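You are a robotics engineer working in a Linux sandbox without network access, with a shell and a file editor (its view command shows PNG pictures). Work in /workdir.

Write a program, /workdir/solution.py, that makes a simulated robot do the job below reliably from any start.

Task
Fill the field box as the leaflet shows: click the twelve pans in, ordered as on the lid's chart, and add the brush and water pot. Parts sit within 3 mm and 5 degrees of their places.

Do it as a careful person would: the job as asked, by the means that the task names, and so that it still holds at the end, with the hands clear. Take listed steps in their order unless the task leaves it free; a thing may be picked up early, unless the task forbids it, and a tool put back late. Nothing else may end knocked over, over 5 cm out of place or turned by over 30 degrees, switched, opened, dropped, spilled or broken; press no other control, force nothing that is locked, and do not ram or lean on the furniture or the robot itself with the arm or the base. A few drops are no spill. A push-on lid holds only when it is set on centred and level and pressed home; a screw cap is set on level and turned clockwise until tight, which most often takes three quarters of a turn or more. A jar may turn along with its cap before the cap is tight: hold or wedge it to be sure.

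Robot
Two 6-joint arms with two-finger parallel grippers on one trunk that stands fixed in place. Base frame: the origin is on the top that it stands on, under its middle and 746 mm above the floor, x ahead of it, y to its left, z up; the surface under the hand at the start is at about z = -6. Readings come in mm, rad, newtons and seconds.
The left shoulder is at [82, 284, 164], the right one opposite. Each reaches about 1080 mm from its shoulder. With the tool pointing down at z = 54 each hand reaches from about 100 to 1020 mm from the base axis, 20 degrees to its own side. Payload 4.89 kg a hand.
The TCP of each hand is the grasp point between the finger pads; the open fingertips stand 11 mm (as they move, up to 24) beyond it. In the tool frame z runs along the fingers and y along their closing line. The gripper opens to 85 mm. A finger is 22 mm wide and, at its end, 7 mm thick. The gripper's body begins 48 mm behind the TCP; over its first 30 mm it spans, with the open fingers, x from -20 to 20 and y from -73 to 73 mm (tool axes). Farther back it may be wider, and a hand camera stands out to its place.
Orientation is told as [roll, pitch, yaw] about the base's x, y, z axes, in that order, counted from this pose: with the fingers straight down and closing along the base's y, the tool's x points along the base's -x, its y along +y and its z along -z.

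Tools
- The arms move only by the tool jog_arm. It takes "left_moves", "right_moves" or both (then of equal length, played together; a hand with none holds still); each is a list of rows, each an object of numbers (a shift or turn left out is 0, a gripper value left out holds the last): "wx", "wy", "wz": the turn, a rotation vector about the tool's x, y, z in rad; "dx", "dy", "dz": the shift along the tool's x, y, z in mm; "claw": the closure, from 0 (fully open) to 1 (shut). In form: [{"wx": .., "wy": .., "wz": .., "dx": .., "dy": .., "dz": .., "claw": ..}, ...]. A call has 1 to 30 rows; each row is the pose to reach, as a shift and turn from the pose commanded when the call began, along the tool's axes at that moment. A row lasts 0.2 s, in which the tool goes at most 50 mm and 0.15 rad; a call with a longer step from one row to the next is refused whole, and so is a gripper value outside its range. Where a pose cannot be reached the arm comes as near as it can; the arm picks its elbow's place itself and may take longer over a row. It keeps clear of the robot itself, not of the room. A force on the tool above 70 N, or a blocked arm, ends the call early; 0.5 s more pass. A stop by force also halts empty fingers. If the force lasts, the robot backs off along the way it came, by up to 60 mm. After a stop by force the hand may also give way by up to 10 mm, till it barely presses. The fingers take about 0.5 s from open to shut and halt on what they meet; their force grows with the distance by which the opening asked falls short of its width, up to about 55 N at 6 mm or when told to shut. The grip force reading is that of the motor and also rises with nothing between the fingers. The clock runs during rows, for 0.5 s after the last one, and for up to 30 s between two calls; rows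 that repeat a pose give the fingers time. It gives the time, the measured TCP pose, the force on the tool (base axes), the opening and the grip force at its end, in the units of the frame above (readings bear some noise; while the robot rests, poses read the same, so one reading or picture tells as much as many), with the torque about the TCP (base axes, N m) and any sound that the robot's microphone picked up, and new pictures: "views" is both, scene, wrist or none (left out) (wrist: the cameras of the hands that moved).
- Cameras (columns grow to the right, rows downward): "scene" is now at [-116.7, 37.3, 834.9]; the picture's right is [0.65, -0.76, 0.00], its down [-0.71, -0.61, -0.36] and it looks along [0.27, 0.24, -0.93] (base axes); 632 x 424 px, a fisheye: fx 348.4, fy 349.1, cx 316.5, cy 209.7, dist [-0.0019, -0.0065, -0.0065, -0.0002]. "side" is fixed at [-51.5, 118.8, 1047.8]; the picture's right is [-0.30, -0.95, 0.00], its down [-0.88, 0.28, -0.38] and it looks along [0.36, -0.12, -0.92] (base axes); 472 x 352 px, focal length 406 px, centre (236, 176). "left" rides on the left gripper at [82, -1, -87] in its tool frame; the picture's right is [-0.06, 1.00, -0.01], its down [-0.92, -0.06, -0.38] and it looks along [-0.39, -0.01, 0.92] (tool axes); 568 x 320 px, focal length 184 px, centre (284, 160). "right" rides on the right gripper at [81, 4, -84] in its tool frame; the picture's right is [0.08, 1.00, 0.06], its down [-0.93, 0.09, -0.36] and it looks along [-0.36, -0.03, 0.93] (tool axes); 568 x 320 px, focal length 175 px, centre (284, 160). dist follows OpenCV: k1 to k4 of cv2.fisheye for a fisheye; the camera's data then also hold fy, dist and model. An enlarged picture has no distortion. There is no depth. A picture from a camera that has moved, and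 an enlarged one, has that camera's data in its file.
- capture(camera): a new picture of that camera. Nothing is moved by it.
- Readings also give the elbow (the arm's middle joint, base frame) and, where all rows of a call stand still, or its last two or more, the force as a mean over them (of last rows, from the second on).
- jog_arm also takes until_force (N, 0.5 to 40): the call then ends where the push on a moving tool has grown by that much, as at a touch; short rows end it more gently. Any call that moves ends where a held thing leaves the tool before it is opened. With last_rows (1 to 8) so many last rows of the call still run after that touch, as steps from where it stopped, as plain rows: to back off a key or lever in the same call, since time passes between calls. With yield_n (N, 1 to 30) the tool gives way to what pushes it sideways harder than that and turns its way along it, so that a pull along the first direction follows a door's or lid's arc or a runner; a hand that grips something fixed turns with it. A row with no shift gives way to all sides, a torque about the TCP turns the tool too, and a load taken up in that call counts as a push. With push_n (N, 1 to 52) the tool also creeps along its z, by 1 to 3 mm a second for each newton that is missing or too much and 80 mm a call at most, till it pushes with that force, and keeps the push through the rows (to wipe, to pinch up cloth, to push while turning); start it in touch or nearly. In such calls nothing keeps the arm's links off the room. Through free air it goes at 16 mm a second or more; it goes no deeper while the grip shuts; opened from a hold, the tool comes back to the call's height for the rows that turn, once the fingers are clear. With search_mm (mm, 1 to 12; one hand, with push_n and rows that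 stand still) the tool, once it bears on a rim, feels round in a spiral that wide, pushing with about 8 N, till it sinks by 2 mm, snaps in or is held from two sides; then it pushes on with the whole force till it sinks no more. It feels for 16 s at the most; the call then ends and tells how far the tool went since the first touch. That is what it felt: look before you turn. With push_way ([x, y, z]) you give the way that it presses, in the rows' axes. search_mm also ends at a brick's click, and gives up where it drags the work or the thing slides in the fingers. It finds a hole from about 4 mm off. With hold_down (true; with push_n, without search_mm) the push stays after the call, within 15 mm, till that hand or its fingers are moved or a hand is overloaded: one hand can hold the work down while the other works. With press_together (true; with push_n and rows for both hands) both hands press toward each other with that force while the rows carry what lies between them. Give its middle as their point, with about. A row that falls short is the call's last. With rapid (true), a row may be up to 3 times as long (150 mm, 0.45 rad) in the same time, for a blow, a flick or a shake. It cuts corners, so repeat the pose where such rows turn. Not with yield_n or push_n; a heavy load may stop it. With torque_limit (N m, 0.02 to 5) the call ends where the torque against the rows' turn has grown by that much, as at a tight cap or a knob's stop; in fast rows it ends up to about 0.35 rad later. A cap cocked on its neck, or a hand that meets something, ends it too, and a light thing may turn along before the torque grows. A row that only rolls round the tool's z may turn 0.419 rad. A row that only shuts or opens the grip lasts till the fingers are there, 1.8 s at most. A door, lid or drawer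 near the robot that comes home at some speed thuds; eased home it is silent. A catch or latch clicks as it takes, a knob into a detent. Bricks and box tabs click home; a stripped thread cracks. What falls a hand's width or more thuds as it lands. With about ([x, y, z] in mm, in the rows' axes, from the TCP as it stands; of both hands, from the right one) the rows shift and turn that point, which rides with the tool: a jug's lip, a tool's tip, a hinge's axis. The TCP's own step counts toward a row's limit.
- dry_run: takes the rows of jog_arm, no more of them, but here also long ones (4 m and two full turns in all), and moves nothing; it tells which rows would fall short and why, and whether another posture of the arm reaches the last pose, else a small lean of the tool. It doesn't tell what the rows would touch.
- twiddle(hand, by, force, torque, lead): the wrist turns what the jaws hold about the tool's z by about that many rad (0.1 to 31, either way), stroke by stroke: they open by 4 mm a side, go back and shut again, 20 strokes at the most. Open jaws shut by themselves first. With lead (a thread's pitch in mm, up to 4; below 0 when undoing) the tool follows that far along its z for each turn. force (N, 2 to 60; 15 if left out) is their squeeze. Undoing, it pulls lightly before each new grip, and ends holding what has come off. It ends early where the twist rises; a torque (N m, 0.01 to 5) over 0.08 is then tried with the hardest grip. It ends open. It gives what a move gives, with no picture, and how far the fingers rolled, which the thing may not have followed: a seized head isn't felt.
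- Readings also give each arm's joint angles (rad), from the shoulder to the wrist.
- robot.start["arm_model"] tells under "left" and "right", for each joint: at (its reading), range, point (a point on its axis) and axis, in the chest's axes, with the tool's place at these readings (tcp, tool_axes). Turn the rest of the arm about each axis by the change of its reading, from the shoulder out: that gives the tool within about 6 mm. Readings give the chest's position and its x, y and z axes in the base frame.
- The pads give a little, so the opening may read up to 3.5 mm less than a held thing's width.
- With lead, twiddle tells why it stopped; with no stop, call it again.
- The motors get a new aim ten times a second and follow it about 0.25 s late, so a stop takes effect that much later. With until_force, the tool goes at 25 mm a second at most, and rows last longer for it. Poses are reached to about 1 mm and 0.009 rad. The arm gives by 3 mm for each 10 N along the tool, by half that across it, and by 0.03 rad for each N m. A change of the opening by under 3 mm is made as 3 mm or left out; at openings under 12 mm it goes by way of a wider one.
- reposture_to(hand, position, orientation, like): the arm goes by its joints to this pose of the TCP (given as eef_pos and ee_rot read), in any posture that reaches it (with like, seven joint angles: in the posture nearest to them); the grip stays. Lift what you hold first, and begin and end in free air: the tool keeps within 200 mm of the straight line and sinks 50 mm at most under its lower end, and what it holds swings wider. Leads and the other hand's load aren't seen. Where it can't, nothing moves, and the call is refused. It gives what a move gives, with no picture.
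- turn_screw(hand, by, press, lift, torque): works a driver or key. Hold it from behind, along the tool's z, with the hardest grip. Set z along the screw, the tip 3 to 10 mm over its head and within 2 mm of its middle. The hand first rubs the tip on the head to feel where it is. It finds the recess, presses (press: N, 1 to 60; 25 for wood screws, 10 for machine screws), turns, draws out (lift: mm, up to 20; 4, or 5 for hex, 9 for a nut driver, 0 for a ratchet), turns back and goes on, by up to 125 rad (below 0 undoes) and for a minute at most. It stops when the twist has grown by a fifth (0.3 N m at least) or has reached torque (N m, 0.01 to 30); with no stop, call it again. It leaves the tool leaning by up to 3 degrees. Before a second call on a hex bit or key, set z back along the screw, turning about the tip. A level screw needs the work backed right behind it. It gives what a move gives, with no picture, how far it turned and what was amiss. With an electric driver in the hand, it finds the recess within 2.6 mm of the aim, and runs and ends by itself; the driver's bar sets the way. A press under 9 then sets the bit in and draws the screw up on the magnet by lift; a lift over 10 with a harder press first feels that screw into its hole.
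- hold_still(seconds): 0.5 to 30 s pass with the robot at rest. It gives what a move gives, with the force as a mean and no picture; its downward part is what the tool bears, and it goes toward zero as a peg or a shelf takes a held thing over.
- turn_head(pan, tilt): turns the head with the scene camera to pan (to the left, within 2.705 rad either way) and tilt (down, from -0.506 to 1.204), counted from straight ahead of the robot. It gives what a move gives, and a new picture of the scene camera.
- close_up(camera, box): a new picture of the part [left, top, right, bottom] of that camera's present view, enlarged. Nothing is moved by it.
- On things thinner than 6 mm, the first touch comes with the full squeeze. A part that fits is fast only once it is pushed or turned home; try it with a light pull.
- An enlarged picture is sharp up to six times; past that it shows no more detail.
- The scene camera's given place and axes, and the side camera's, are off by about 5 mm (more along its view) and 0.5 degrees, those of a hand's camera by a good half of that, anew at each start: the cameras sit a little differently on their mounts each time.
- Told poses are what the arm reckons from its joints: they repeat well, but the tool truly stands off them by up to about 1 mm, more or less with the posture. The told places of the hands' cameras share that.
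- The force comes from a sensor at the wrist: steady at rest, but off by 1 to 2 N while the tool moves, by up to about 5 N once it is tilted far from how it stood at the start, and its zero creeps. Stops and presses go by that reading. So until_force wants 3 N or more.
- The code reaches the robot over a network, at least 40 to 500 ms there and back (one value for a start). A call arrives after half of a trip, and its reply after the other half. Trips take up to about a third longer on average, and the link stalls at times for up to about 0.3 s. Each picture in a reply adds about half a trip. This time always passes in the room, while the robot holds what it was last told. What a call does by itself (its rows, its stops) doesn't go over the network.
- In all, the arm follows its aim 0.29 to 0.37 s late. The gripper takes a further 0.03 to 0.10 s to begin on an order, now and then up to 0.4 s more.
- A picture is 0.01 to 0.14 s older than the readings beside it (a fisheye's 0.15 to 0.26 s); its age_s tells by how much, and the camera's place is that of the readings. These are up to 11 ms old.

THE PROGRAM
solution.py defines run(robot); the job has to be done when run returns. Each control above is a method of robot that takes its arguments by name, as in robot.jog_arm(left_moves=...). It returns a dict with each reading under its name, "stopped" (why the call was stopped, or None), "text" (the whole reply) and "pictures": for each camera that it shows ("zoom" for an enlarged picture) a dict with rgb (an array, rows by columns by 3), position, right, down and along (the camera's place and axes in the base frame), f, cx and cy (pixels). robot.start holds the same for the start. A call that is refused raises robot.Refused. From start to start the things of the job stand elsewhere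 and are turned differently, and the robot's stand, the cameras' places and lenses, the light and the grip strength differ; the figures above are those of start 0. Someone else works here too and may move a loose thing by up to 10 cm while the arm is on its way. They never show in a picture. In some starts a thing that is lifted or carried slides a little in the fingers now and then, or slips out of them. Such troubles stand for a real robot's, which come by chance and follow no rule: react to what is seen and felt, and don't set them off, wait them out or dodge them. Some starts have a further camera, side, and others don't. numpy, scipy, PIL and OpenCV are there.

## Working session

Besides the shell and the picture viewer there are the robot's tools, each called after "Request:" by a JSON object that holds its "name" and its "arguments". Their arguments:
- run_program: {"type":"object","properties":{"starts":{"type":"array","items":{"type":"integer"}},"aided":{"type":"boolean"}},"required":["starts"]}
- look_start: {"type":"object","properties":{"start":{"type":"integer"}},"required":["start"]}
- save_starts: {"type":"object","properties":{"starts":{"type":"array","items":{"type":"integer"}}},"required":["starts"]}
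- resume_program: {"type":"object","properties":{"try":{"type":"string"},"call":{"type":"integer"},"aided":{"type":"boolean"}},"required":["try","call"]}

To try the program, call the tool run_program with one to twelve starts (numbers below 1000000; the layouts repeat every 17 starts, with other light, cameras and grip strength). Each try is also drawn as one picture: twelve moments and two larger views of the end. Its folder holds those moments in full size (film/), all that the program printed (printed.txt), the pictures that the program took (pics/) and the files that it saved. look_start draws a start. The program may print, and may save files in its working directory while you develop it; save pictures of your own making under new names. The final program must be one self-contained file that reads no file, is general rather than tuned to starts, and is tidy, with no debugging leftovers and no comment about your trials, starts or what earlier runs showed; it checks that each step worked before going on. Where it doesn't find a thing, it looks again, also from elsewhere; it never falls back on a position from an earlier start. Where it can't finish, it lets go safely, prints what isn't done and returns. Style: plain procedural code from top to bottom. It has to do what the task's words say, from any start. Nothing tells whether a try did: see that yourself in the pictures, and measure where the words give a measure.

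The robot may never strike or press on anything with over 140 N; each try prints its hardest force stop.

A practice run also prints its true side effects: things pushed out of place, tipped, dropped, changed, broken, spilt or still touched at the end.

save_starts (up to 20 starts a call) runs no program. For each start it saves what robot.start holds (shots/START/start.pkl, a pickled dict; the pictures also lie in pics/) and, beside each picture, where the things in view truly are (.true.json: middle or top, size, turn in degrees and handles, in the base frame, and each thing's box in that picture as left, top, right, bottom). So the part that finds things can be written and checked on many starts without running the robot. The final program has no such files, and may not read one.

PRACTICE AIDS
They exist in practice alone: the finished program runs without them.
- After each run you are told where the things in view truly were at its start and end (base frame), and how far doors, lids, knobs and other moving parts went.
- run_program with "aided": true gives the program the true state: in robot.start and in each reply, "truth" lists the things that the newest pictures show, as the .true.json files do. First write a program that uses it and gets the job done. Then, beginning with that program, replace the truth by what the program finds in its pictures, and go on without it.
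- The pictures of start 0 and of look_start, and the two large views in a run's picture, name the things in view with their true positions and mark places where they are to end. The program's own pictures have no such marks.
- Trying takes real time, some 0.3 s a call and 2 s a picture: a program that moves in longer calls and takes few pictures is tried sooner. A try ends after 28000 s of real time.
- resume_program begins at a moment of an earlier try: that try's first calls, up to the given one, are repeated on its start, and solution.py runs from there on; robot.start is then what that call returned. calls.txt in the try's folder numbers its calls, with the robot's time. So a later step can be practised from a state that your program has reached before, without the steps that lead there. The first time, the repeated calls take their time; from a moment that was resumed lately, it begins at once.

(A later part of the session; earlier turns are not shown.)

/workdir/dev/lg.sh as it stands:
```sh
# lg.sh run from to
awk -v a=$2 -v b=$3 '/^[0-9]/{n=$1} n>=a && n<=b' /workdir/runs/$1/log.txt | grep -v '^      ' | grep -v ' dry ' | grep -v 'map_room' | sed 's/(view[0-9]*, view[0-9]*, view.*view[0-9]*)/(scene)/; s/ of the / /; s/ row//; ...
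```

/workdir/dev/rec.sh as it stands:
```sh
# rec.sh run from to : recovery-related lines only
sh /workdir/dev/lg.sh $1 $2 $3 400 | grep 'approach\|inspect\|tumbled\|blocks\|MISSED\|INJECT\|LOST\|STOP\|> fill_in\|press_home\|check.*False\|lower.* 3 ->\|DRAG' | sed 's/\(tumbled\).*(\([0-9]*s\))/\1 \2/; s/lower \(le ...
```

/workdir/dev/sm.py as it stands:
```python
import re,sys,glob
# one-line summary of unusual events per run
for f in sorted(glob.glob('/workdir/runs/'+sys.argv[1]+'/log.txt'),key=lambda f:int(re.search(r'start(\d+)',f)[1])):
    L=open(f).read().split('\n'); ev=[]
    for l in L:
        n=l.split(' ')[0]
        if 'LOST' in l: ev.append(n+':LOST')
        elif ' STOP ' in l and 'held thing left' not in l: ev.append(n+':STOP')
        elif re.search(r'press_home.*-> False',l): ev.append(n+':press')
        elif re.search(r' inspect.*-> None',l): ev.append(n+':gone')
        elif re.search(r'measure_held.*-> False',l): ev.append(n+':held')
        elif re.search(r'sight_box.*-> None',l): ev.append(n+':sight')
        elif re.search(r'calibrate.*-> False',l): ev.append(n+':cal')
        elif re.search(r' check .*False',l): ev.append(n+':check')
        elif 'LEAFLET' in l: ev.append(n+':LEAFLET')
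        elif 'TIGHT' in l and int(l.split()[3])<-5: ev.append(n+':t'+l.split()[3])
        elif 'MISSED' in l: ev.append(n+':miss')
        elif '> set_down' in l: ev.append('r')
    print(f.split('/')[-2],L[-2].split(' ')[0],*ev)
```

```bash
cd /workdir; python3 dev/sm.py '030*'; sh dev/rec.sh 030_start16 60 3000 | head -70
```

```text
030_start16 870 37:cal 114:LOST 138:miss 155:miss 208:LOST r r r r r r 475:LOST r 571:LOST 589:gone 607:gone 641:miss 666:miss r
95 > fill_in pan 1 back
103 I pan[395.3 -151.3 5.9 0 0 0.774]#0:0.11/0.21 E[0.3 0.7 -0.5] 0 tilt 0 
105 a right w31 0.77 l0 s0 sp 10 True 
107 lower 398.2 -148.5 > -0.28 
114 INJECT
114 LOST pan [210.2 -48.3 106.5 -0.003 -0.005 0.309] from [395.3 -151.3 5.9 0 0 0.774] boxXY [16.5 -24.5 104.1]
132 I pan[152.3 -8.9 5.8 0 0 0.346]#0:0.12/0.21 E[0.3 0.1 -0.6] -0 tilt 0 
134 a left w31 0.35 l0 s0 sp 10 True 
136 lower 148.5 -10.2 > 8.85 
138 MISSED
149 I pan[151.7 -8.4 6.9 0 0 0.342]#0:0.12/0.20 E[-0.3 0.6 0.4] -0 tilt 0 
151 a right w31 -2.80 l0 s0 sp 10 True 
153 lower 147.9 -9.8 > 7.96 
155 MISSED
163 I pan[151.4 -8.6 6.7 0 0 0.342]#0:0.12/0.20 E[-0.6 0.4 0.3] -0 tilt 0 
165 a right w31 -2.80 l0 s0 sp 10 True 
167 lower 147.6 -9.9 > -0.18 
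181 press True 
187 > fill_in pan 2 back
197 I pan[288.2 227.2 13.1 0 0 2.444]#1:0.07/0.30 E[0.2 0.2 -0.4] 0 tilt 0 
199 a left w31 -0.70 l0 s0 sp 10 True 
201 lower 291.2 224.6 > -0.32 
208 INJECT
208 LOST pan [284.1 -51.4 106.2 -0.002 0.003 0.565] from [288.2 227.2 13.1 0 0 2.444] boxXY [23.2 48.9 103.8]
218 blocks (211) 580 (end[56.0 590.4 27.9 -0.432 0.011 0.346] E[-224.9 185.2 12.7] -49 tilt 0, 0.33)
218 blocks (213) 182 (back[282.2 -42.9 16.9 -0.319 -0.452 0.949] E[1.9 -0.1 -0.8] 2 tilt 21, 0.35)
218 blocks (214) 708 (flank[215.6 -518.3 19.9 -0.383 0.120 0.235] E[-115.6 -230.2 2.8] 72 tilt 0, 0.32)
218 blocks (217) 197 (back[404.4 -134.3 12.3 -0.053 0.429 0.037] E[-2.8 102.3 -0.7] 87 tilt 0, 0.33)
218 notice_tumbled 7s TRUE [('marig', [283.0, -42.0, 13.0], 21)]
236 blocks (scene) 245 (back[280.6 -43.2 17.3 -0.171 -0.470 0.941] E[-0.2 0.2 -0.5] 2 tilt 21, 0.34)
236 I back[280.6 -43.2 17.3 -0.171 -0.470 0.941] E[-0.2 0.2 -0.5] 2 tilt 21 (4.8s)
241 a right w31 0.88 l0.35 s11 sp 10 False 
243 lower 280.8 -37.6 > 0.08 
248 lower 320.0 234.9 > 13.85 
271 blocks (scene) 245 (back[320.3 221.1 13.0 0.036 0.097 1.580] E[-0.9 -0.4 -0.5] 1 tilt 0, 0.36)
271 I back[320.3 221.1 13.0 0 0 1.580] E[-0.7 0.1 -0.5] 1 tilt 0 (5.0s)
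273 a left w31 1.58 l-0.35 s-5 sp 10 True 
275 lower 320.4 212.5 > 0.02 
280 lower 375.9 239.8 > 12.14 
300 blocks (scene) 245 (flank[357.9 238.8 21.5 0.014 -0.170 -0.021] E[1.6 -0.1 -0.3] -33 tilt 90, 0.30)
300 I flank[357.9 238.8 21.5 0.014 -0.170 -0.021] E[1.6 -0.1 -0.3] -33 tilt 90 (5.0s)
305 a left w11 -1.59 l0 s0 sp 10 False 
307 lower 355.1 238.6 > 0.13 
322 lower 359.7 300.2 > 11.28 
345 blocks (scene) 245 (flank[361.6 300.2 19.5 -0.128 0.053 -3.104] E[1.1 1.5 -2.3] 25 tilt 90, 0.25)
345 I flank[361.6 300.2 19.5 -0.128 0.053 -3.104] E[1.1 1.5 -2.3] 25 tilt 90 (3.8s)
348 a left w31 -3.06 l-0.35 s-5 sp 10 True 
350 lower 369.3 298.3 > 0.19 
364 lower 320.4 205.5 > 12.51 
384 blocks (scene) 245 (back[320.8 226.9 13.2 -0.038 0.035 -1.673] E[-0.4 -0.9 -0.2] 179 tilt 180, 0.39)
384 I back[320.8 226.9 13.2 0 0 -1.673] E[-0.2 -1.1 -0.2] 179 tilt 180 (5.0s)
386 a left w31 -1.67 l-0.35 s-5 sp 10 True 
388 lower 321.7 235.4 > -0.15 
393 lower 359.9 224.3 > 12.32 
413 blocks (scene) 245 (flank[360.3 242.7 22.4 -0.028 -0.065 -1.592] E[-1.0 -1.0 0.5] 1 tilt 90, 0.37)
413 I flank[360.3 242.7 22.4 0 0 -1.592] E[-0.7 -0.3 0.5] 1 tilt 90 (5.2s)
415 a left w31 -1.59 l-0.35 s-5 sp 10 True 
417 lower 360.5 251.2 > -0.20 
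422 lower 320.4 245.7 > 13.13 
432 I pan[320.2 268.5 13.0 0 0 1.573]#1:0.13/0.30 E[0.2 -0.5 -0.5] 0 tilt 0 
434 a left w31 -1.57 l0 s0 sp 10 True 
436 lower 320.2 264.5 > 0.26 
450 press True 
456 > fill_in pan 4 back
464 I pan[243.0 192.8 12.7 0 0 2.225]#2:0.04/0.35 E[-0.0 -0.2 -0.8] -1 tilt 0 
466 a left w31 -0.92 l0 s0 sp 10 True 
468 lower 240.5 196.0 > 0.28 
475 INJECT
475 LOST pan [244.0 -70.3 105.7 -0.002 -0.004 0.039] from [243.0 192.8 12.7 0 0 2.225] boxXY [39.0 7.9 103.9]
485 blocks (478) 494 (flank[59.1 540.8 20.8 0.072 0.257 -0.026] E[-226.4 142.6 10.2] -70 tilt 0, 0.35)
```

```bash
cd /workdir; wc -l dev/src/*.py; cat dev/src/a_base.py dev/src/b_plan.py
```

```text
  225 dev/src/a_base.py
  136 dev/src/b_plan.py
  184 dev/src/c_fit.py
   68 dev/src/c_tumbled.py
  119 dev/src/d_way.py
  238 dev/src/e_find.py
  329 dev/src/f_job.py
 1299 total
"""Fills a watercolour field box: twelve pans as on the lid's chart, then the brush, then the water pot.

Lengths are in mm. A pose is [x, y, z, roll, pitch, yaw] in the base frame. The box is [x, y, z, yaw, size]:
the middle of its steel plate, with x toward the pot's ring and y toward the lid, and a factor on all nominal sizes.
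"""
from collections import namedtuple
from itertools import product
from types import SimpleNamespace

import cv2
import numpy as np
from scipy.ndimage import distance_transform_edt
from scipy.optimize import linear_sum_assignment
from scipy.spatial.distance import cdist
from scipy.spatial.transform import Rotation

SIDE = {'left': 1, 'right': -1}
TOOL_DOWN = np.diag([-1.0, 1.0, -1.0])
NOWHERE = np.full((1, 3), 1e6)

UPPER_ARM, FOREARM, HAND_LENGTH, WRIST_BACK, WRIST_ASIDE = 425, 392, 242, 100, 134
WIDE = 85
HOVER = 55
SQUEEZE = 3.2
TRAY_RIM = 14
LEANS = (0, 0.35, -0.35, 0.7, -0.7)
SIZES = (0.88, 0.94, 1.0, 1.06, 1.12)

# Next to the brush's cradles the fingers hold a pan off centre; in this order they overhang only empty seats.
SEATS = [(row, column) for row in (1, -1) for column in (0, 1, 3, 2, 4, 5)]
OFF_CENTRE = (-4, 4, 0, -4, 4, 0)
CRADLES = (-47.3, 23.7)
HANDLE_HALF, HANDLE_RADIUS = 56.2, 5.5

# A thing's pose is that of its top; the brush's is that of its handle's middle, with x toward the bristles.
# A pan that has tumbled shows its back, a flank or an end, and is rolled on about its y till the paint is up.
Shape = namedtuple('Shape', 'ends width height grip_depth turns slides')
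SHAPES = {
    'pan': Shape((-9.5, 9.5), 30, 10.4, 5.2, 4, (0, 5, -5)),
    'brush': Shape((-56.2, 96.6), 11.4, 5.7, 3, 2, (0, 45, -45)),
    'pot': Shape((-21, 21), 42, 32.6, 14, 8, (0,)),
    'back': Shape((-9.5, 9.5), 30, 10.4, 6.5, 4, (0, 5, -5, 11, -11)),
    'flank': Shape((-5.2, 5.2), 30, 19, 7.5, 4, (0, 5, -5, 10, -10)),
    'end': Shape((-5.2, 5.2), 19, 30, 10, 4, (0, 5, -5)),
}
UPRIGHT = ('pan', 'brush', 'pot')
ROLLED = {'back': 'flank', 'flank': 'back', 'end': 'back'}
ROLL = 1.3


def turn_z(angle):
    return Rotation.from_euler('z', angle).as_matrix()


def wrap(angle, period=2 * np.pi):
    return (angle + period / 2) % period - period / 2


def tool_axes(pose):
    return Rotation.from_euler('xyz', pose[3:]).as_matrix() @ TOOL_DOWN


def turn_of(pose):
    return Rotation.from_euler('xyz', pose[3:6])


def level_pose(point, yaw):
    return np.r_[point, 0.0, 0.0, yaw]


def raised(pose, height):
    return pose + [0, 0, height, 0, 0, 0]


def placed(pose, points):
    return pose[:3] + np.asarray(points, float) @ turn_of(pose).as_matrix().T


def chained(pose, step):
    return np.r_[placed(pose, step[:3]), (turn_of(pose) * turn_of(step)).as_euler('xyz')]


def inverse(pose):
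    back = turn_of(pose).inv()
    return np.r_[-back.apply(pose[:3]), back.as_euler('xyz')]


def apart(first, second):
    return np.linalg.norm(first[:2] - second[:2])


def in_box(box, points):
    """Base coordinates of points given in the box's own frame at its nominal size."""
    return box[:3] + box[4] * np.asarray(points, float) @ turn_z(box[3]).T


def fingertip(opening):
    """How far the fingertips stand beyond the TCP."""
    return np.sqrt(57.15 ** 2 - (opening / 2 - 5.3) ** 2) - 32.5


def near_yaw(pose, yaw):
    return np.r_[pose[:5], yaw + wrap(pose[5] - yaw)]


def read_pose(job, hand):
    return np.r_[job.reading[hand + '_eef_pos'], job.reading[hand + '_ee_rot']]


def force_on(job, hand):
    return np.array(job.reading[hand + '_wrist_force'], float)


def width_of(job, hand):
    return job.reading[hand + '_width']


def split_way(start, goals, shift, turn):
    poses = []
    for goal in goals:
        change = goal - start
        count = int(max(np.linalg.norm(change[:3]) / shift, np.linalg.norm(change[3:]) / turn)) + 1
        poses += [start + change * (i + 1) / count for i in range(count)]
        start = goal
    return poses


def as_rows(start, poses, opening=None):
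    axes = tool_axes(start)
    rows, last = [], np.zeros(3)
    for pose in poses:
        turn = Rotation.from_matrix(axes.T @ tool_axes(pose)).as_rotvec()
        long_way = turn * (1 - 2 * np.pi / (np.linalg.norm(turn) + 1e-9))
        last = long_way if np.linalg.norm(long_way - last) < np.linalg.norm(turn - last) else turn
        rows.append(dict(zip(('dx', 'dy', 'dz', 'wx', 'wy', 'wz'), np.r_[(pose - start)[:3] @ axes, last].tolist())))
        if opening is not None:
            rows[-1]['claw'] = float(np.clip(1 - opening / WIDE, 0, 1))
    return rows


def move(job, hand, goals, opening=None, step=40, settle=3, **limits):
    """Moves the hand through the goals; tells whether it got to the last one."""
    start = job.pose[hand]
    poses = split_way(start, goals, step, 0.135) + [goals[-1]] * settle
    for first in range(0, len(poses), 22):
        batch = poses[first:first + 22]
        job.reading = job.robot.jog_arm(**{hand + '_moves': as_rows(start, batch, opening)}, **limits)
        job.heard += str(job.reading.get('heard', ''))
        start = batch[-1]
        job.pose[hand] = near_yaw(read_pose(job, hand), start[5])
        miss = abs(job.pose[hand] - start)
        if job.reading['stopped'] or miss[:3].max() > 15 or miss[3:].max() > 0.06:
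            return False
    return True


def in_reach(job, hand, goals):
    rows = as_rows(job.pose[hand], split_way(job.pose[hand], goals, 400, 1.2), WIDE)
    return 'fall short' not in job.robot.dry_run(**{hand + '_moves': rows})['text']


def as_view(picture):
    return SimpleNamespace(
        rgb=picture['rgb'].astype(np.float32), origin=np.array(picture['position'], float), f=picture['f'],
        axes=np.array([picture['right'], picture['down'], picture['along']], float).T,
        centre=np.array([picture['cx'], picture['cy']]), fisheye=picture.get('model') == 'fisheye')


def project(view, points):
    local = (np.asarray(points, float) - view.origin) @ view.axes
    flat = local[..., :2] / np.maximum(local[..., 2:], 1.0)
    if view.fisheye:
        radius = np.linalg.norm(flat, axis=-1, keepdims=True) + 1e-9
        flat = flat * np.arctan(radius) / radius
    return view.centre + view.f * flat


def rays(view, pixels):
    return np.concatenate([(pixels - view.centre) / view.f, np.ones(pixels.shape[:-1] + (1,))], -1) @ view.axes.T


def on_level(view, pixels, height):
    ray = rays(view, pixels)
    return view.origin + ray * (height - view.origin[2]) / ray[..., 2:]


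def corrected(view, fix):
    return SimpleNamespace(**dict(vars(view), origin=view.origin + view.axes @ fix[:3],
                                  axes=view.axes @ Rotation.from_rotvec(fix[3:]).as_matrix()))


def sample(image, pixels):
    pixels = np.clip(pixels - 0.5, -9, 9999).astype(np.float32)
    return cv2.remap(image, pixels[..., 0], pixels[..., 1], cv2.INTER_LINEAR, borderValue=(np.nan,) * 3)


def square(centre, half):
    return centre + half * np.array([[1, 1, 0], [1, -1, 0], [-1, 1, 0], [-1, -1, 0]])


def circle(radius, count=64):
    angles = np.arange(count) * 2 * np.pi / count
    return radius * np.c_[np.cos(angles), np.sin(angles), np.zeros(count)]


def lens(job, camera):
    """The camera as it stands now, without a new picture."""
    view = job.lens[camera]
    if camera not in SIDE:
        return view
    pose = job.pose[camera]
    axes = tool_axes(pose)
    return SimpleNamespace(**dict(vars(view), origin=pose[:3] + axes @ view.origin, axes=axes @ view.axes))


def look(job, camera, points):
    """An enlarged picture that takes in the points."""
    whole = lens(job, camera)
    pixels = project(whole, points)
    size = np.array(whole.rgb.shape[1::-1])
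    low = np.clip(pixels.min(0), 0, size - 30)
    high = np.clip(pixels.max(0), low + 30, size)
    view = as_view(job.robot.close_up(camera=camera, box=[int(v) for v in (*low, *high)])['pictures']['zoom'])
    view.camera = camera
    return corrected(view, job.fix.get(camera, np.zeros(6)))


def plan_of(views, centre, half, grain):
    """The views as one picture from straight above, true to scale at the centre's height."""
    corner = centre - np.r_[half, 0]
    x, y = np.meshgrid(np.arange(0, 2 * half[0], grain), np.arange(0, 2 * half[1], grain))
    points = corner + np.stack([x, y, 0 * x], -1)
    rgb = np.zeros(points.shape, np.float32)
    inset = np.ones(x.shape)
    for view in views:
        pixels = project(view, points)
        margin = np.minimum(pixels, view.rgb.shape[1::-1] - pixels).min(-1)
        blur = 0.35 * grain * view.f / np.linalg.norm(centre - view.origin)
        better = margin > inset
        rgb[better] = sample(cv2.GaussianBlur(view.rgb, (0, 0), blur), pixels)[better]
        inset[better] = margin[better]
    seen = inset > 1
    nearest = distance_transform_edt(~seen, return_distances=False, return_indices=True)
    return SimpleNamespace(rgb=rgb[tuple(nearest)], points=points, seen=seen, grain=grain)


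def scan(plan, image, angles, score):
    """Scores every place of the plan at every angle; gives the best score and its angle for each place.

    score gets mean(x, y, length, width), the image's mean over that rectangle of the turned frame.
    """
    size = int(np.hypot(*image.shape)) + 2
    best, best_angle = np.full(image.shape, -np.inf, np.float32), np.zeros(image.shape)
    for angle in angles:
        turn = turn_z(angle)[:2, :2]
        shift = np.array(image.shape[::-1]) / 2 - turn @ [size / 2, size / 2]
        turned = cv2.warpAffine(image, np.c_[turn, shift], (size, size), borderMode=cv2.BORDER_REPLICATE,
                                flags=cv2.INTER_LINEAR | cv2.WARP_INVERSE_MAP)
        blurred = {}

        def mean(x, y, length, width):
            kernel = tuple(int(side / plan.grain / 2) * 2 + 1 for side in (length, width))
            if kernel not in blurred:
                blurred[kernel] = cv2.blur(turned, kernel)
            return cv2.warpAffine(blurred[kernel], np.c_[turn, shift - turn @ [x, y] / plan.grain],
                                  image.shape[::-1], borderMode=cv2.BORDER_REPLICATE)

        value = score(mean)
        best_angle[value > best] = angle
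        best = np.maximum(best, value)
    return np.where(plan.seen, best, -np.inf), best_angle


def peaks(plan, scores, angles, least, spacing, most):
    scores, found = scores.copy(), []
    while len(found) < most and scores.max() > least:
        row, column = np.unravel_index(scores.argmax(), scores.shape)
        found.append((plan.points[row, column].copy(), angles[row, column], scores[row, column]))
        cv2.circle(scores, (int(column), int(row)), int(spacing / plan.grain), least, -1)
    return found


def whiteness(rgb):
    return np.log(rgb.min(-1) + 25)


def redness(rgb):
    return np.log((rgb[..., 0] + 8) / (rgb[..., 1] + 8))


def spot_box(views, centre, half, angles, scales):
    """The box is a pale plate and a pale chart, each in a dark frame, with a dark ring at one end."""
    plan = plan_of(views, centre, half, 2.0)
    image = np.log(plan.rgb.max(-1) + 25)
    found = []
    for s in scales:
        def score(mean):
            steps = [mean(0, s * inner, 140, 2) - mean(0, s * outer, 140, 2)
                     for inner, outer in ((-53, -61), (53, 61), (182, 190))]
            steps += [mean(s * side * 79, s * y, 2, 90) - mean(s * side * 86, s * y, 2, 90)
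                      for side in (1, -1) for y in (0, 128)]
            steps.append(mean(0, 0, 120, 14) - mean(s * 117, 0, 30, 30))
            return np.minimum(steps, 0.8).mean(0)
        found += [(*peak, s) for peak in peaks(plan, *scan(plan, image, angles, score), 0.35, 50, 1)]
    return max(found, key=lambda peak: peak[2], default=None)


def spot_leaflet(views, table):
    """The leaflet's foot is a pale margin between its dark edge and its printed border."""
    plan = plan_of(views, np.array([500, 0, table]), (220, 500), 1.5)

    def margin(mean, y, width):
        pale = mean(5, y, 1, width)
        return np.minimum(pale - mean(-0.5, y, 1, width), 0.3) + 4 * np.minimum(pale - mean(9.5, y, 1, width), 0.06)

    def score(mean):
        along = sum(margin(mean, y, 70) for y in range(-175, 176, 70))
        ends = sum(margin(mean, side * 195, 24) - abs(margin(mean, side * 224, 24)) for side in (1, -1))
        return (along + ends) / 8
    angles = np.radians(np.arange(-30, 30, 0.5))
    return peaks(plan, *scan(plan, whiteness(plan.rgb), angles, score), 0.2, 30, 1)


def spot_table_edge(views, table, side):
    plan = plan_of(views, np.array([520, side * 630, table]), (200, 170), 2.0)

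    def score(mean):
        return np.min([abs(mean(x, 4, 90, 2) - mean(x, -4, 90, 2)) for x in (-135, -45, 45, 135)], 0)
    plan.seen &= abs(plan.points[..., 0] - 520) < 2
    return peaks(plan, *scan(plan, np.log(plan.rgb[..., 0] + 25), np.radians(np.arange(-20, 20)), score), 0.12, 20, 1)


def spot_pans(plan, s):
    def score(mean):
        steps = [mean(side * 8.95 * s, 0, 1, 21) - mean(side * 6.2 * s, 0, 1, 21) for side in (1, -1)]
        steps += [mean(0, side * 14.45 * s, 11, 1) - mean(0, side * 11.7 * s, 11, 1) for side in (1, -1)]
        return np.min(steps, 0)
    return peaks(plan, *scan(plan, whiteness(plan.rgb), np.radians(np.arange(0, 180, 6)), score), 0.08, 14, 200)


def spot_brush(plan, s):
    def score(mean):
        return np.min([mean(x * s, 0, 20, 5) - np.maximum(mean(x * s, 9, 20, 2), mean(x * s, -9, 20, 2))
                       for x in (-45, -15, 15, 45)], 0)
    return peaks(plan, *scan(plan, redness(plan.rgb), np.radians(np.arange(0, 180, 3)), score), 0.4, 60, 3)


def spot_pots(plans, s):
    """The pot's rim is two circles of edges, whichever side of them is the brighter."""
    grain = plans[0].grain
    span = np.arange(-int(24 / grain), int(24 / grain) + 1) * grain
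    offset = span + 1j * span[:, None]
    ring = sum(np.exp(-((abs(offset) - radius * s) / 0.7) ** 2) for radius in (18.3, 20.8))
    kernel = ring / ring.sum() * np.exp(2j * np.angle(offset))
    scores = []
    for plan in plans:
        image = cv2.GaussianBlur(np.log(plan.rgb + 25), (0, 0), 0.7)
        slope = cv2.Sobel(image, -1, 1, 0) + 1j * cv2.Sobel(image, -1, 0, 1)
        edge = (slope ** 2).sum(-1) / ((abs(slope) ** 2).sum(-1) + 0.05)
        scores.append(sum(cv2.filter2D(share(edge).copy(), -1, share(kernel).copy()) for share in (np.real, np.imag)))
    return peaks(plans[0], np.min(scores, 0), 0 * scores[0], 0.5, 35, 3)
```

```bash
cd /workdir; cat dev/src/c_fit.py dev/src/c_tumbled.py dev/src/d_way.py
```

```text
def rectangle(half_x, half_y, count, corner):
    """Points along a rectangle's sides, and the outward direction at each."""
    along, one = np.linspace(-1, 1, count), np.ones(count)
    points = [np.c_[along * (half_x - corner), one * half_y, 0 * one],
              np.c_[one * half_x, along * (half_y - corner), 0 * one]]
    normals = np.repeat([[0, 1, 0], [1, 0, 0], [0, -1, 0], [-1, 0, 0]], count, axis=0)
    return np.vstack(points + [-side for side in points]), normals


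def first_steps(colours, level, least):
    """Where the level first rises clearly along each row of colours."""
    complete = np.isfinite(colours).all((1, 2))
    colours = np.nan_to_num(colours)
    rows = np.arange(len(colours))
    rise = level(colours[:, 14:-6]) - level(colours[:, 6:-14])
    clear = rise > np.maximum(least, 0.5 * rise.max(1, keepdims=True))
    first = clear.argmax(1) + 10
    near = first[:, None] + np.arange(-4, 11)
    change = colours[rows, first + 5] - colours[rows, first - 4]
    slope = (np.gradient(colours, axis=1)[rows[:, None], near] * change[:, None]).sum(-1)
    weights = np.maximum(slope, 0) ** 3 + 1e-9
    return (weights * near).sum(1) / weights.sum(1), complete & clear.any(1)


def fit_outline(views, image_of, outline, level, least, guess, slack, reaches, within=0.35):
    """Fits a flat outline to the edges in the views; slack tells how far each value may be off its guess.

    Gives the values and, for each view, which points of the outline lie on an edge.
    """
    points, normals = outline
    values, slack = np.array(guess, float), np.array(slack, float)
    for reach in reaches:
        edges = []
        for view in views:
            at = image_of(values, view, points)
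            across = (image_of(values, view, points + np.cross([0, 0, 1], normals)) - at) @ [[0, 1], [-1, 0]]
            across /= ((image_of(values, view, points + normals) - at) * across).sum(1, keepdims=True) + 1e-9
            step = np.clip(np.median(np.linalg.norm(across, axis=1)) / 4, 0.1, 0.25)
            offsets = np.arange(-reach - 10 * step, reach + 10.5 * step, step)
            lines = image_of(values, view, points[:, None] + offsets[:, None] * normals[:, None])
            index, found = first_steps(sample(cv2.GaussianBlur(view.rgb, (0, 0), 0.7), lines), level, least)
            edges.append((image_of(values, view, points + (offsets[0] + step * index)[:, None] * normals), across, found))
        found = np.concatenate([edge[2] for edge in edges])

        def misses(values):
            return np.concatenate([((image_of(values, view, points) - pixels) * across).sum(1)
                                   for view, (pixels, across, _) in zip(views, edges)])

        for tolerance in np.geomspace(reach, 1.5 * step, 7):
            miss = misses(values)
            slopes = np.array([misses(values + nudge) - miss for nudge in np.diag(slack) * 1e-4]) * 1e4
            weights = 10 * found / (1 + (miss / tolerance) ** 2) ** 2
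            pull = slopes @ (weights * miss) + (values - guess) / (slack + 1e-12)
            values -= slack * np.linalg.solve((slopes * weights) @ slopes.T + np.eye(len(slack)), pull)
    return values, (found & (abs(misses(values)) < max(within, 3 * step))).reshape(len(views), -1)


def without_lines(view, point, width):
    """The view with those dark lines wiped out that are, at the point's distance, thinner than the width."""
    size = int(width * view.f / np.linalg.norm(view.origin - point) / 2) * 2 + 1
    return SimpleNamespace(**dict(vars(view), rgb=cv2.morphologyEx(view.rgb, cv2.MORPH_CLOSE, np.ones((size, size)))))


def fit_box(views, guess, slack):
    """Fits the steel plate. The values are x, y, z, yaw and size, then a correction of the camera."""
    points, normals = rectangle(83, 57.85, 40, 4)
    eye = (views[0].origin - guess[:3]) @ turn_z(guess[3]) / guess[4]
    open_to_view = ((eye - points) * normals).sum(1) < 0.03 * eye[2]
    points, normals = points[open_to_view], normals[open_to_view]
    values, hits = fit_outline([without_lines(view, guess[:3], 3.3) for view in views],
                               lambda v, view, p: project(corrected(view, v[5:]), in_box(v, p)),
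                               (points, normals), lambda rgb: -whiteness(rgb), 0.3,
                               np.r_[guess, np.zeros(6)][:11], np.r_[slack, np.zeros(6)][:11], (5, 3, 1.5))
    sides = np.c_[normals[:, 0] != 0, normals[:, 1] > 0, normals[:, 1] < 0]
    return values, (hits @ sides.astype(int)).min()


def fit_pan(views, guess, slack, s):
    """Fits the edge of the paint, into which the white rim blurs a little; gives the pose and how well it was seen."""
    half = s * np.array([8.4, 13.9, 1])
    pixel = np.linalg.norm(views[0].origin - guess[:3]) / views[0].f
    values, hits = fit_outline(views, lambda v, view, p: project(view, placed(v, p * (1 - v[6] / half))),
                               rectangle(*half[:2], 16, 2), whiteness, 0.1, np.r_[guess, 0.3 * pixel],
                               np.r_[slack, 0.3 * pixel], (3, 1.5, 1))
    return values[:6], hits.mean()


def fit_brush(views, guess, slack, s):
    """Fits the red handle, which its sheen makes look thinner; gives the brush's pose and how well it was seen."""
    def image_of(values, view, points):
        axis = placed(values, [1, 0, 0]) - values[:3]
        side = np.cross(view.origin - values[:3], axis)
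        side /= np.linalg.norm(side)
        if (view.origin - values[:3]) @ axis < -HANDLE_HALF * s:
            points = np.where(points[..., :1] < 0, points * [1, 1, -1], points)
        points = points * (1 - (values[6] + values[7] * points[..., :1] / HANDLE_HALF) * [0, 1, 0])
        return project(view, values[:3] + s * points @ [axis, side, np.cross(axis, side)])

    sides = [[x, side * HANDLE_RADIUS, 0] for side in (1, -1) for x in np.linspace(-50, 52, 20)]
    ends = [[end * HANDLE_HALF, y, z] for end, z in ((-1, 3.5), (1, HANDLE_RADIUS)) for y in np.linspace(-1.5, 1.5, 6)]
    normals = np.repeat([[0, 1, 0], [0, -1, 0], [-1, 0, 0], [1, 0, 0]], [20, 20, 6, 6], axis=0)
    values, hits = fit_outline(views, image_of, (np.array(sides + ends), normals),
                               lambda rgb: -np.minimum(redness(rgb), 0.8), 0.15,
                               np.r_[guess, 0.05, 0], np.r_[slack, 0.15, 0.1], (5, 3, 2), 0.7)
    return values[:6], min(hits[:, :40].mean(), 3 * hits[:, 40:].mean())


def fit_pot(views, guess, slack, s):
    """Fits the rim, height by height; gives the pot's pose and how well it was seen."""
    found = [(guess[:3], 0, 0)]
    for height in np.arange(-slack[2], slack[2] + 0.1, 0.7):
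        plans = [plan_of([view], guess[:3] + [0, 0, height], (36, 36), 0.4) for view in views]
        found += spot_pots(plans, s)
    point, _, score = max(found, key=lambda peak: peak[2])
    return level_pose(point, guess[5]), score


FITS = {'pan': fit_pan, 'brush': fit_brush, 'pot': fit_pot}


def patch(view, pose, half_x, half_y):
    x, y = np.meshgrid(np.linspace(-half_x, half_x, 40), np.linspace(-half_y, half_y, 40))
    return np.nan_to_num(sample(view.rgb, project(view, placed(pose, np.stack([x, y, 0 * x], -1))))).reshape(-1, 3)


def best_view(views, point):
    def inset(view):
        pixel = project(view, point)
        return min(*pixel, *(view.rgb.shape[1::-1] - pixel))
    return max(views, key=inset)


def read_chart(views, box):
    """The colours of the twelve swatches as shares of the paper's white, and that white."""
    colours, whites = [], []
    for row, column in SEATS:
        pose = level_pose(in_box(box, [(column - 2.5) * 25.8, 130.5 + 26.5 * row, 0]), box[3])
        view = best_view(views, pose[:3])
        colours.append(np.median(patch(view, pose, 7, 13), 0))
        whites.append(np.percentile(patch(view, pose, 14.5 * box[4], 21 * box[4]), 85, 0) + 1)
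    return (np.divide(colours, whites) - 0.08) / 0.92, np.median(whites, 0)


def colour_gaps(job, view, pose):
    """How unlike each swatch the paint of this pan is."""
    swatches, white = job.chart[view.camera]
    if view.camera in SIDE:
        rim = sample(view.rgb, project(view, placed(pose, job.box[4] * rectangle(8.95, 14.45, 16, 2)[0]))[None])[0]
        white = white * ((np.median(np.nan_to_num(rim), 0) + 1) / white).max()
    colour = np.median(patch(view, pose, 6, 11), 0) / white
    return np.linalg.norm(np.geomspace(1 / 1.3, 1.3, 9)[:, None, None] * colour - swatches, axis=2).min(0)


def find_pans(views, centre, half, s):
    fits = [fit_pan([best_view(views, point)], level_pose(point, yaw), [5, 5, 1, 0, 0, 0.2], s)
            for point, yaw, _ in spot_pans(plan_of(views, centre + [0, 0, 13], half, 1.0), s)]
    return [pose for pose, share in fits if share > 0.8]


def find_brushes(views, centre, half, s):
    """The bristles are at that end of the handle which goes on in yellow and then brown."""
    poses = []
    for point, yaw, _ in spot_brush(plan_of(views, centre + [0, 0, 9], half, 1.5), s):
        x, y = np.meshgrid(np.arange(-130, 131.0) * s, [-10, -2, 0, 2, 10])
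        points = placed(level_pose(point, yaw), np.stack([x, y, 0 * x], -1))
        strips = np.ma.masked_invalid([sample(view.rgb, project(view, points)) for view in views])
        strip = strips.mean(0).filled(50)
        line = strip[1:4].mean(0)
        middle = 100 + np.convolve(redness(line), np.ones(113), 'same')[100:161].argmax()
        yellow = np.log((line[:, 1] + 8) / (line[:, 2] + 8))
        odd = abs(np.log((line + 8) / (strip[[0, 4]] + 8))).sum(-1).min(0)
        ends = [yellow[middle + end * 65] + odd[middle + end * np.arange(60, 88)].mean() for end in (1, -1)]
        poses.append(level_pose(points[2, middle], yaw + np.pi * np.argmax(ends)))
    return poses


def find_pots(views, centre, half, s):
    plan = plan_of(views, centre + [0, 0, 37 * s], half, 1.0)
    return [level_pose(point, 0) for point, _, score in spot_pots([plan], s) if score > 0.62]


FINDS = {'pan': find_pans, 'brush': find_brushes, 'pot': find_pots}


def edge_map(view, point, blur):
    """The view's edges: their direction as a doubled angle, faint and strong ones alike, and their strength."""
    scale = view.f / np.linalg.norm(view.origin - point)
    image = cv2.GaussianBlur(np.log(view.rgb + 25), (0, 0), max(0.5 * scale, 0.7))
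    slope = (cv2.Sobel(image, -1, 1, 0) + 1j * cv2.Sobel(image, -1, 0, 1)) * scale / 8
    edge = (slope ** 2).sum(-1)
    nearby = cv2.dilate(abs(edge), np.ones((int(scale) * 2 + 3,) * 2))
    layers = np.dstack([edge.real, edge.imag, abs(edge)]) / (nearby[..., None] + [0.0003, 0.0003, 0.01])
    return cv2.GaussianBlur(layers * np.hypot(1, 2 * blur), (0, 0), blur * scale).astype(np.float32)


def block_scores(view, edges, middles, turns, half):
    """How well each block shows in the view: with edges along its own, and none on its faces."""
    grid = np.array(list(product((-1, -0.6, 0, 0.6, 1), (-1, -0.76, -0.38, 0, 0.38, 0.76, 1), (-1, -0.35, 0.35, 1))))
    rims, faces = (grid[(abs(grid) == 1).sum(1) == count] for count in (2, 1))
    along = 1.0 * (abs(rims) < 1)
    eye = (view.origin - middles)[:, None] @ turns
    eye /= np.linalg.norm(eye, axis=-1, keepdims=True)
    points = np.vstack([rims * half, faces * half, np.eye(3), np.zeros(3)])
    pixels = project(view, middles[:, None] + points @ turns.swapaxes(1, 2))
    values = np.nan_to_num(sample(edges, pixels))
    way = along @ (pixels[:, -4:-1] - pixels[:, -1:]) @ [1, 1j]
    on_rims = -(values[:, :len(rims), :2] @ [1, 1j] * way.conj() / way).real
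    rim_weights = np.clip((np.trunc(rims) * eye).max(-1) / 0.2 - 0.3, 0, 1) * np.sqrt(1 - eye[:, 0] ** 2 @ along.T)
    face_weights = np.maximum(eye[:, 0] @ np.trunc(faces).T - 0.25, 0)
    return (on_rims * rim_weights).sum(1) / 25 - np.average(values[:, len(rims):-4, 2], 1, face_weights)


def fit_blocks(views, seeds, floor, s):
    """Finds blocks of a pan's size, turned any way, by climbing from the seeds; gives middles, axes and scores."""
    half = s * np.array([9.2, 14.7, 4.9])
    random = np.random.default_rng(0)
    middles = np.repeat(seeds, 100, 0) + random.normal(0, 1, (len(seeds) * 100, 3))
    lying = random.choice([[0, 0], [0, 90], [90, 0]], len(middles), p=[0.5, 0.4, 0.1])
    turns = (Rotation.from_euler('xyz', random.normal(0, [0.25, 0.25, 9], middles.shape)).as_matrix()
             @ Rotation.from_euler('xy', lying, degrees=True).as_matrix())

    def rate(middles, turns):
        seen = np.mean([block_scores(view, edges, middles, turns, half) for view, edges in zip(views, maps)], 0)
        foot = middles[:, 2] - abs(turns[:, 2]) @ half - floor
        return seen - 0.1 * np.sort(abs(turns[:, 2]))[:, 1] - np.maximum(0.003 * foot, -0.03 * (foot + 1))

    for blur, keep, rounds in ((1.5, 1500, 0), (1.2, 600, 25), (0.6, 300, 40), (0.3, 300, 60)):
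        maps = [edge_map(view, seeds.mean(0), blur) for view in views]
        scores = np.concatenate([rate(middles[i:i + 3000], turns[i:i + 3000]) for i in range(0, len(middles), 3000)])
        for _ in range(rounds):
            steps = random.normal(0, blur, (len(middles), 6)) * random.uniform(0.2, 1.5, (len(middles), 1))
            shifted, turned = middles + steps[:, :3], Rotation.from_rotvec(steps[:, 3:] / 8).as_matrix() @ turns
            new = rate(shifted, turned)
            better = new > scores
            middles[better], turns[better], scores[better] = shifted[better], turned[better], new[better]
        order = np.argsort(-scores)
        cells = np.c_[middles[order, :2] / 8, 1.4 * abs(turns[order]).reshape(-1, 9)].round()
        order = order[np.sort(np.unique(cells, axis=0, return_index=True)[1])][:keep]
        middles, turns, scores = middles[order], turns[order], scores[order]
    return middles, turns, scores


def as_tumbled(middle, turn, yaw, s):
    """The block as a thing. Of the two ways in which its x may point, it takes the one nearer to the yaw."""
    up = abs(turn[2]).argmax()
    kind, across = (('flank', 2), ('end', 2), ('back', 0))[up]
    z = turn[:, up] * np.sign(turn[2, up])
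    x = turn[:, across] * np.sign(turn[:, across] @ turn_z(yaw)[:, 0])
    angles = Rotation.from_matrix(np.c_[x, np.cross(z, x), z]).as_euler('xyz')
    return SimpleNamespace(kind=kind, pose=np.r_[middle + z * s * SHAPES[kind].height / 2, angles], rims=NOWHERE)


def place_of(job, part):
    return level_pose(in_box(job.box, part.place), job.box[3])


def over_box(job, points):
    x, y, _ = ((points - job.box[:3]) @ turn_z(job.box[3]) / job.box[4]).T
    return (abs(x) < 87) & (abs(y - 64) < 126)


def outline_of(job, kind, pose):
    (back, front), width = SHAPES[kind].ends, SHAPES[kind].width
    points = circle(front) if kind == 'pot' else rectangle((front - back) / 2, width / 2, 16, 0)[0]
    return placed(pose, job.box[4] * (points + [(front + back) / 2, 0, 0]))


def obstacles(job, but=None):
    """Points on the tops of all things known to be on the table."""
    frame, rails = rectangle(85, 60, 40, 0)[0], rectangle(11.8, 17.3, 6, 0)[0]
    box = [frame + [0, 0, 14], frame + [0, 128, 6], circle(23.5) + [114.7, 0, 8]]
    box += [rails + [*part.place[:2], 3] for part in job.parts if part.kind == 'pan']
    box += [[x, y, 13] for x in CRADLES for y in (-8, 0, 8)]
    return np.vstack([job.leaflet, in_box(job.box, np.vstack(box))]
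                     + [outline_of(job, thing.kind, thing.pose) for thing in job.things if thing is not but]
                     + [outline_of(job, part.kind, place_of(job, part)) for part in job.parts if part.done])


def heading(job, hand, wrist):
    x, y = wrist[:2] - job.shoulder[hand][:2]
    return np.arctan2(y, x) + SIDE[hand] * np.arcsin(min(WRIST_ASIDE / np.hypot(x, y), 0.95))


def unwound(job, hand, pose):
    """The same pose, its yaw counted so that the last joint stays within its range."""
    return near_yaw(pose, heading(job, hand, placed(pose, [0, 0, HAND_LENGTH])))


def arm_balls(job, hand, pose):
    """Middles and radii of balls round the camera, the gripper, the wrist's joints and the elbow."""
    camera, gripper, flange, wrist = placed(pose, [[-85, 0, 100], [10, 0, 100], [0, 0, 170], [0, 0, HAND_LENGTH]])
    across = turn_z(heading(job, hand, wrist))[:, 1]
    ahead = np.cross(across, wrist - flange)
    middle = wrist - WRIST_BACK * ahead / np.linalg.norm(ahead)
    outer = middle + SIDE[hand] * WRIST_ASIDE * across
    reach = outer - job.shoulder[hand]
    length = np.linalg.norm(reach)
    bend = np.arccos(min((UPPER_ARM ** 2 + length ** 2 - FOREARM ** 2) / (2 * UPPER_ARM * length), 1))
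    elbow = job.shoulder[hand] + Rotation.from_rotvec(-bend * across).apply(reach) * UPPER_ARM / length
    return np.array([camera, gripper, flange, wrist, middle, outer, elbow]), np.array([30, 60, 50, 60, 60, 60, 65])


def arm_gap(job, hand, pose, points):
    """The least distance of the arm from the points, from the table and from its ends, where a wall may stand."""
    balls, radii = arm_balls(job, hand, pose)
    gaps = [cdist(balls, points).min(1), balls[:, 2] - job.table - TRAY_RIM]
    gaps += [(point - balls) @ outward + 10 for point, outward in job.ends.values()]
    return (gaps - radii).min()


def finger_gap(pose, opening, points):
    x, y, z = ((points - pose[:3]) @ tool_axes(pose)).T
    blocks = ((11, opening / 2 + 7, fingertip(opening)), (14, opening / 2 + 22, fingertip(opening) - 16))
    return min(np.max([abs(x) - half_x, abs(y) - half_y, z - end], 0).min() for half_x, half_y, end in blocks)


def ways_to(job, hand, goal):
    """Ways to the goal, the best first: straight, or along the free lane between the robot and the leaflet."""
    start = job.pose[hand]
    high = max(start[2], goal[2])
    ways = [[np.r_[start[:2], high, start[3:]], np.r_[goal[:2], high, goal[3:]], goal]]
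    for near, far in ((280, 360), (350, 400)):
        entry, leave = (np.r_[np.clip(pose[:2], [near, -300], [far, 300]), pose[2:]] for pose in (start, goal))
        ways.append([entry, leave, goal])
    if apart(start, goal) > 150:
        ways.append(ways.pop(0))

    def lack(way):
        least = min(arm_gap(job, hand, pose, job.leaflet) for pose in split_way(start, way, 30, 0.2))
        return round(max(10 - least, 0) / 10)
    return sorted(ways, key=lack)


def travel(job, hand, goal, opening=None, onward=()):
    """Takes the hand to the goal, provided that it can go on from there through the poses onward."""
    park(job, 'left' if hand == 'right' else 'right')
    goal = unwound(job, hand, goal)
    beyond = [unwound(job, hand, pose) for pose in onward]
    for way in ways_to(job, hand, goal):
        if in_reach(job, hand, way + beyond):
            job.busy = hand
            return move(job, hand, way, opening)
    return False


def rest_pose(hand):
    return level_pose([470, SIDE[hand] * 280, 450], 0)


def park(job, hand):
    """Takes the hand high up, out of the way of the other hand and of the head's view."""
    if job.busy == hand:
        for way in ways_to(job, hand, rest_pose(hand)):
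            if in_reach(job, hand, way) and move(job, hand, way):
                break
        else:
            move(job, hand, [raised(job.pose[hand], 100), rest_pose(hand)])
        job.busy = None


def shift(job, hand, goal, opening=None, **how):
    """A short straight move."""
    return move(job, hand, [near_yaw(goal, job.pose[hand][5])], opening, **how)


def lower(job, hand, goal, step):
    """Goes down toward the goal till something is touched; gives the height that is left."""
    shift(job, hand, goal, step=step, until_force=4)
    return job.pose[hand][2] - goal[2]
```

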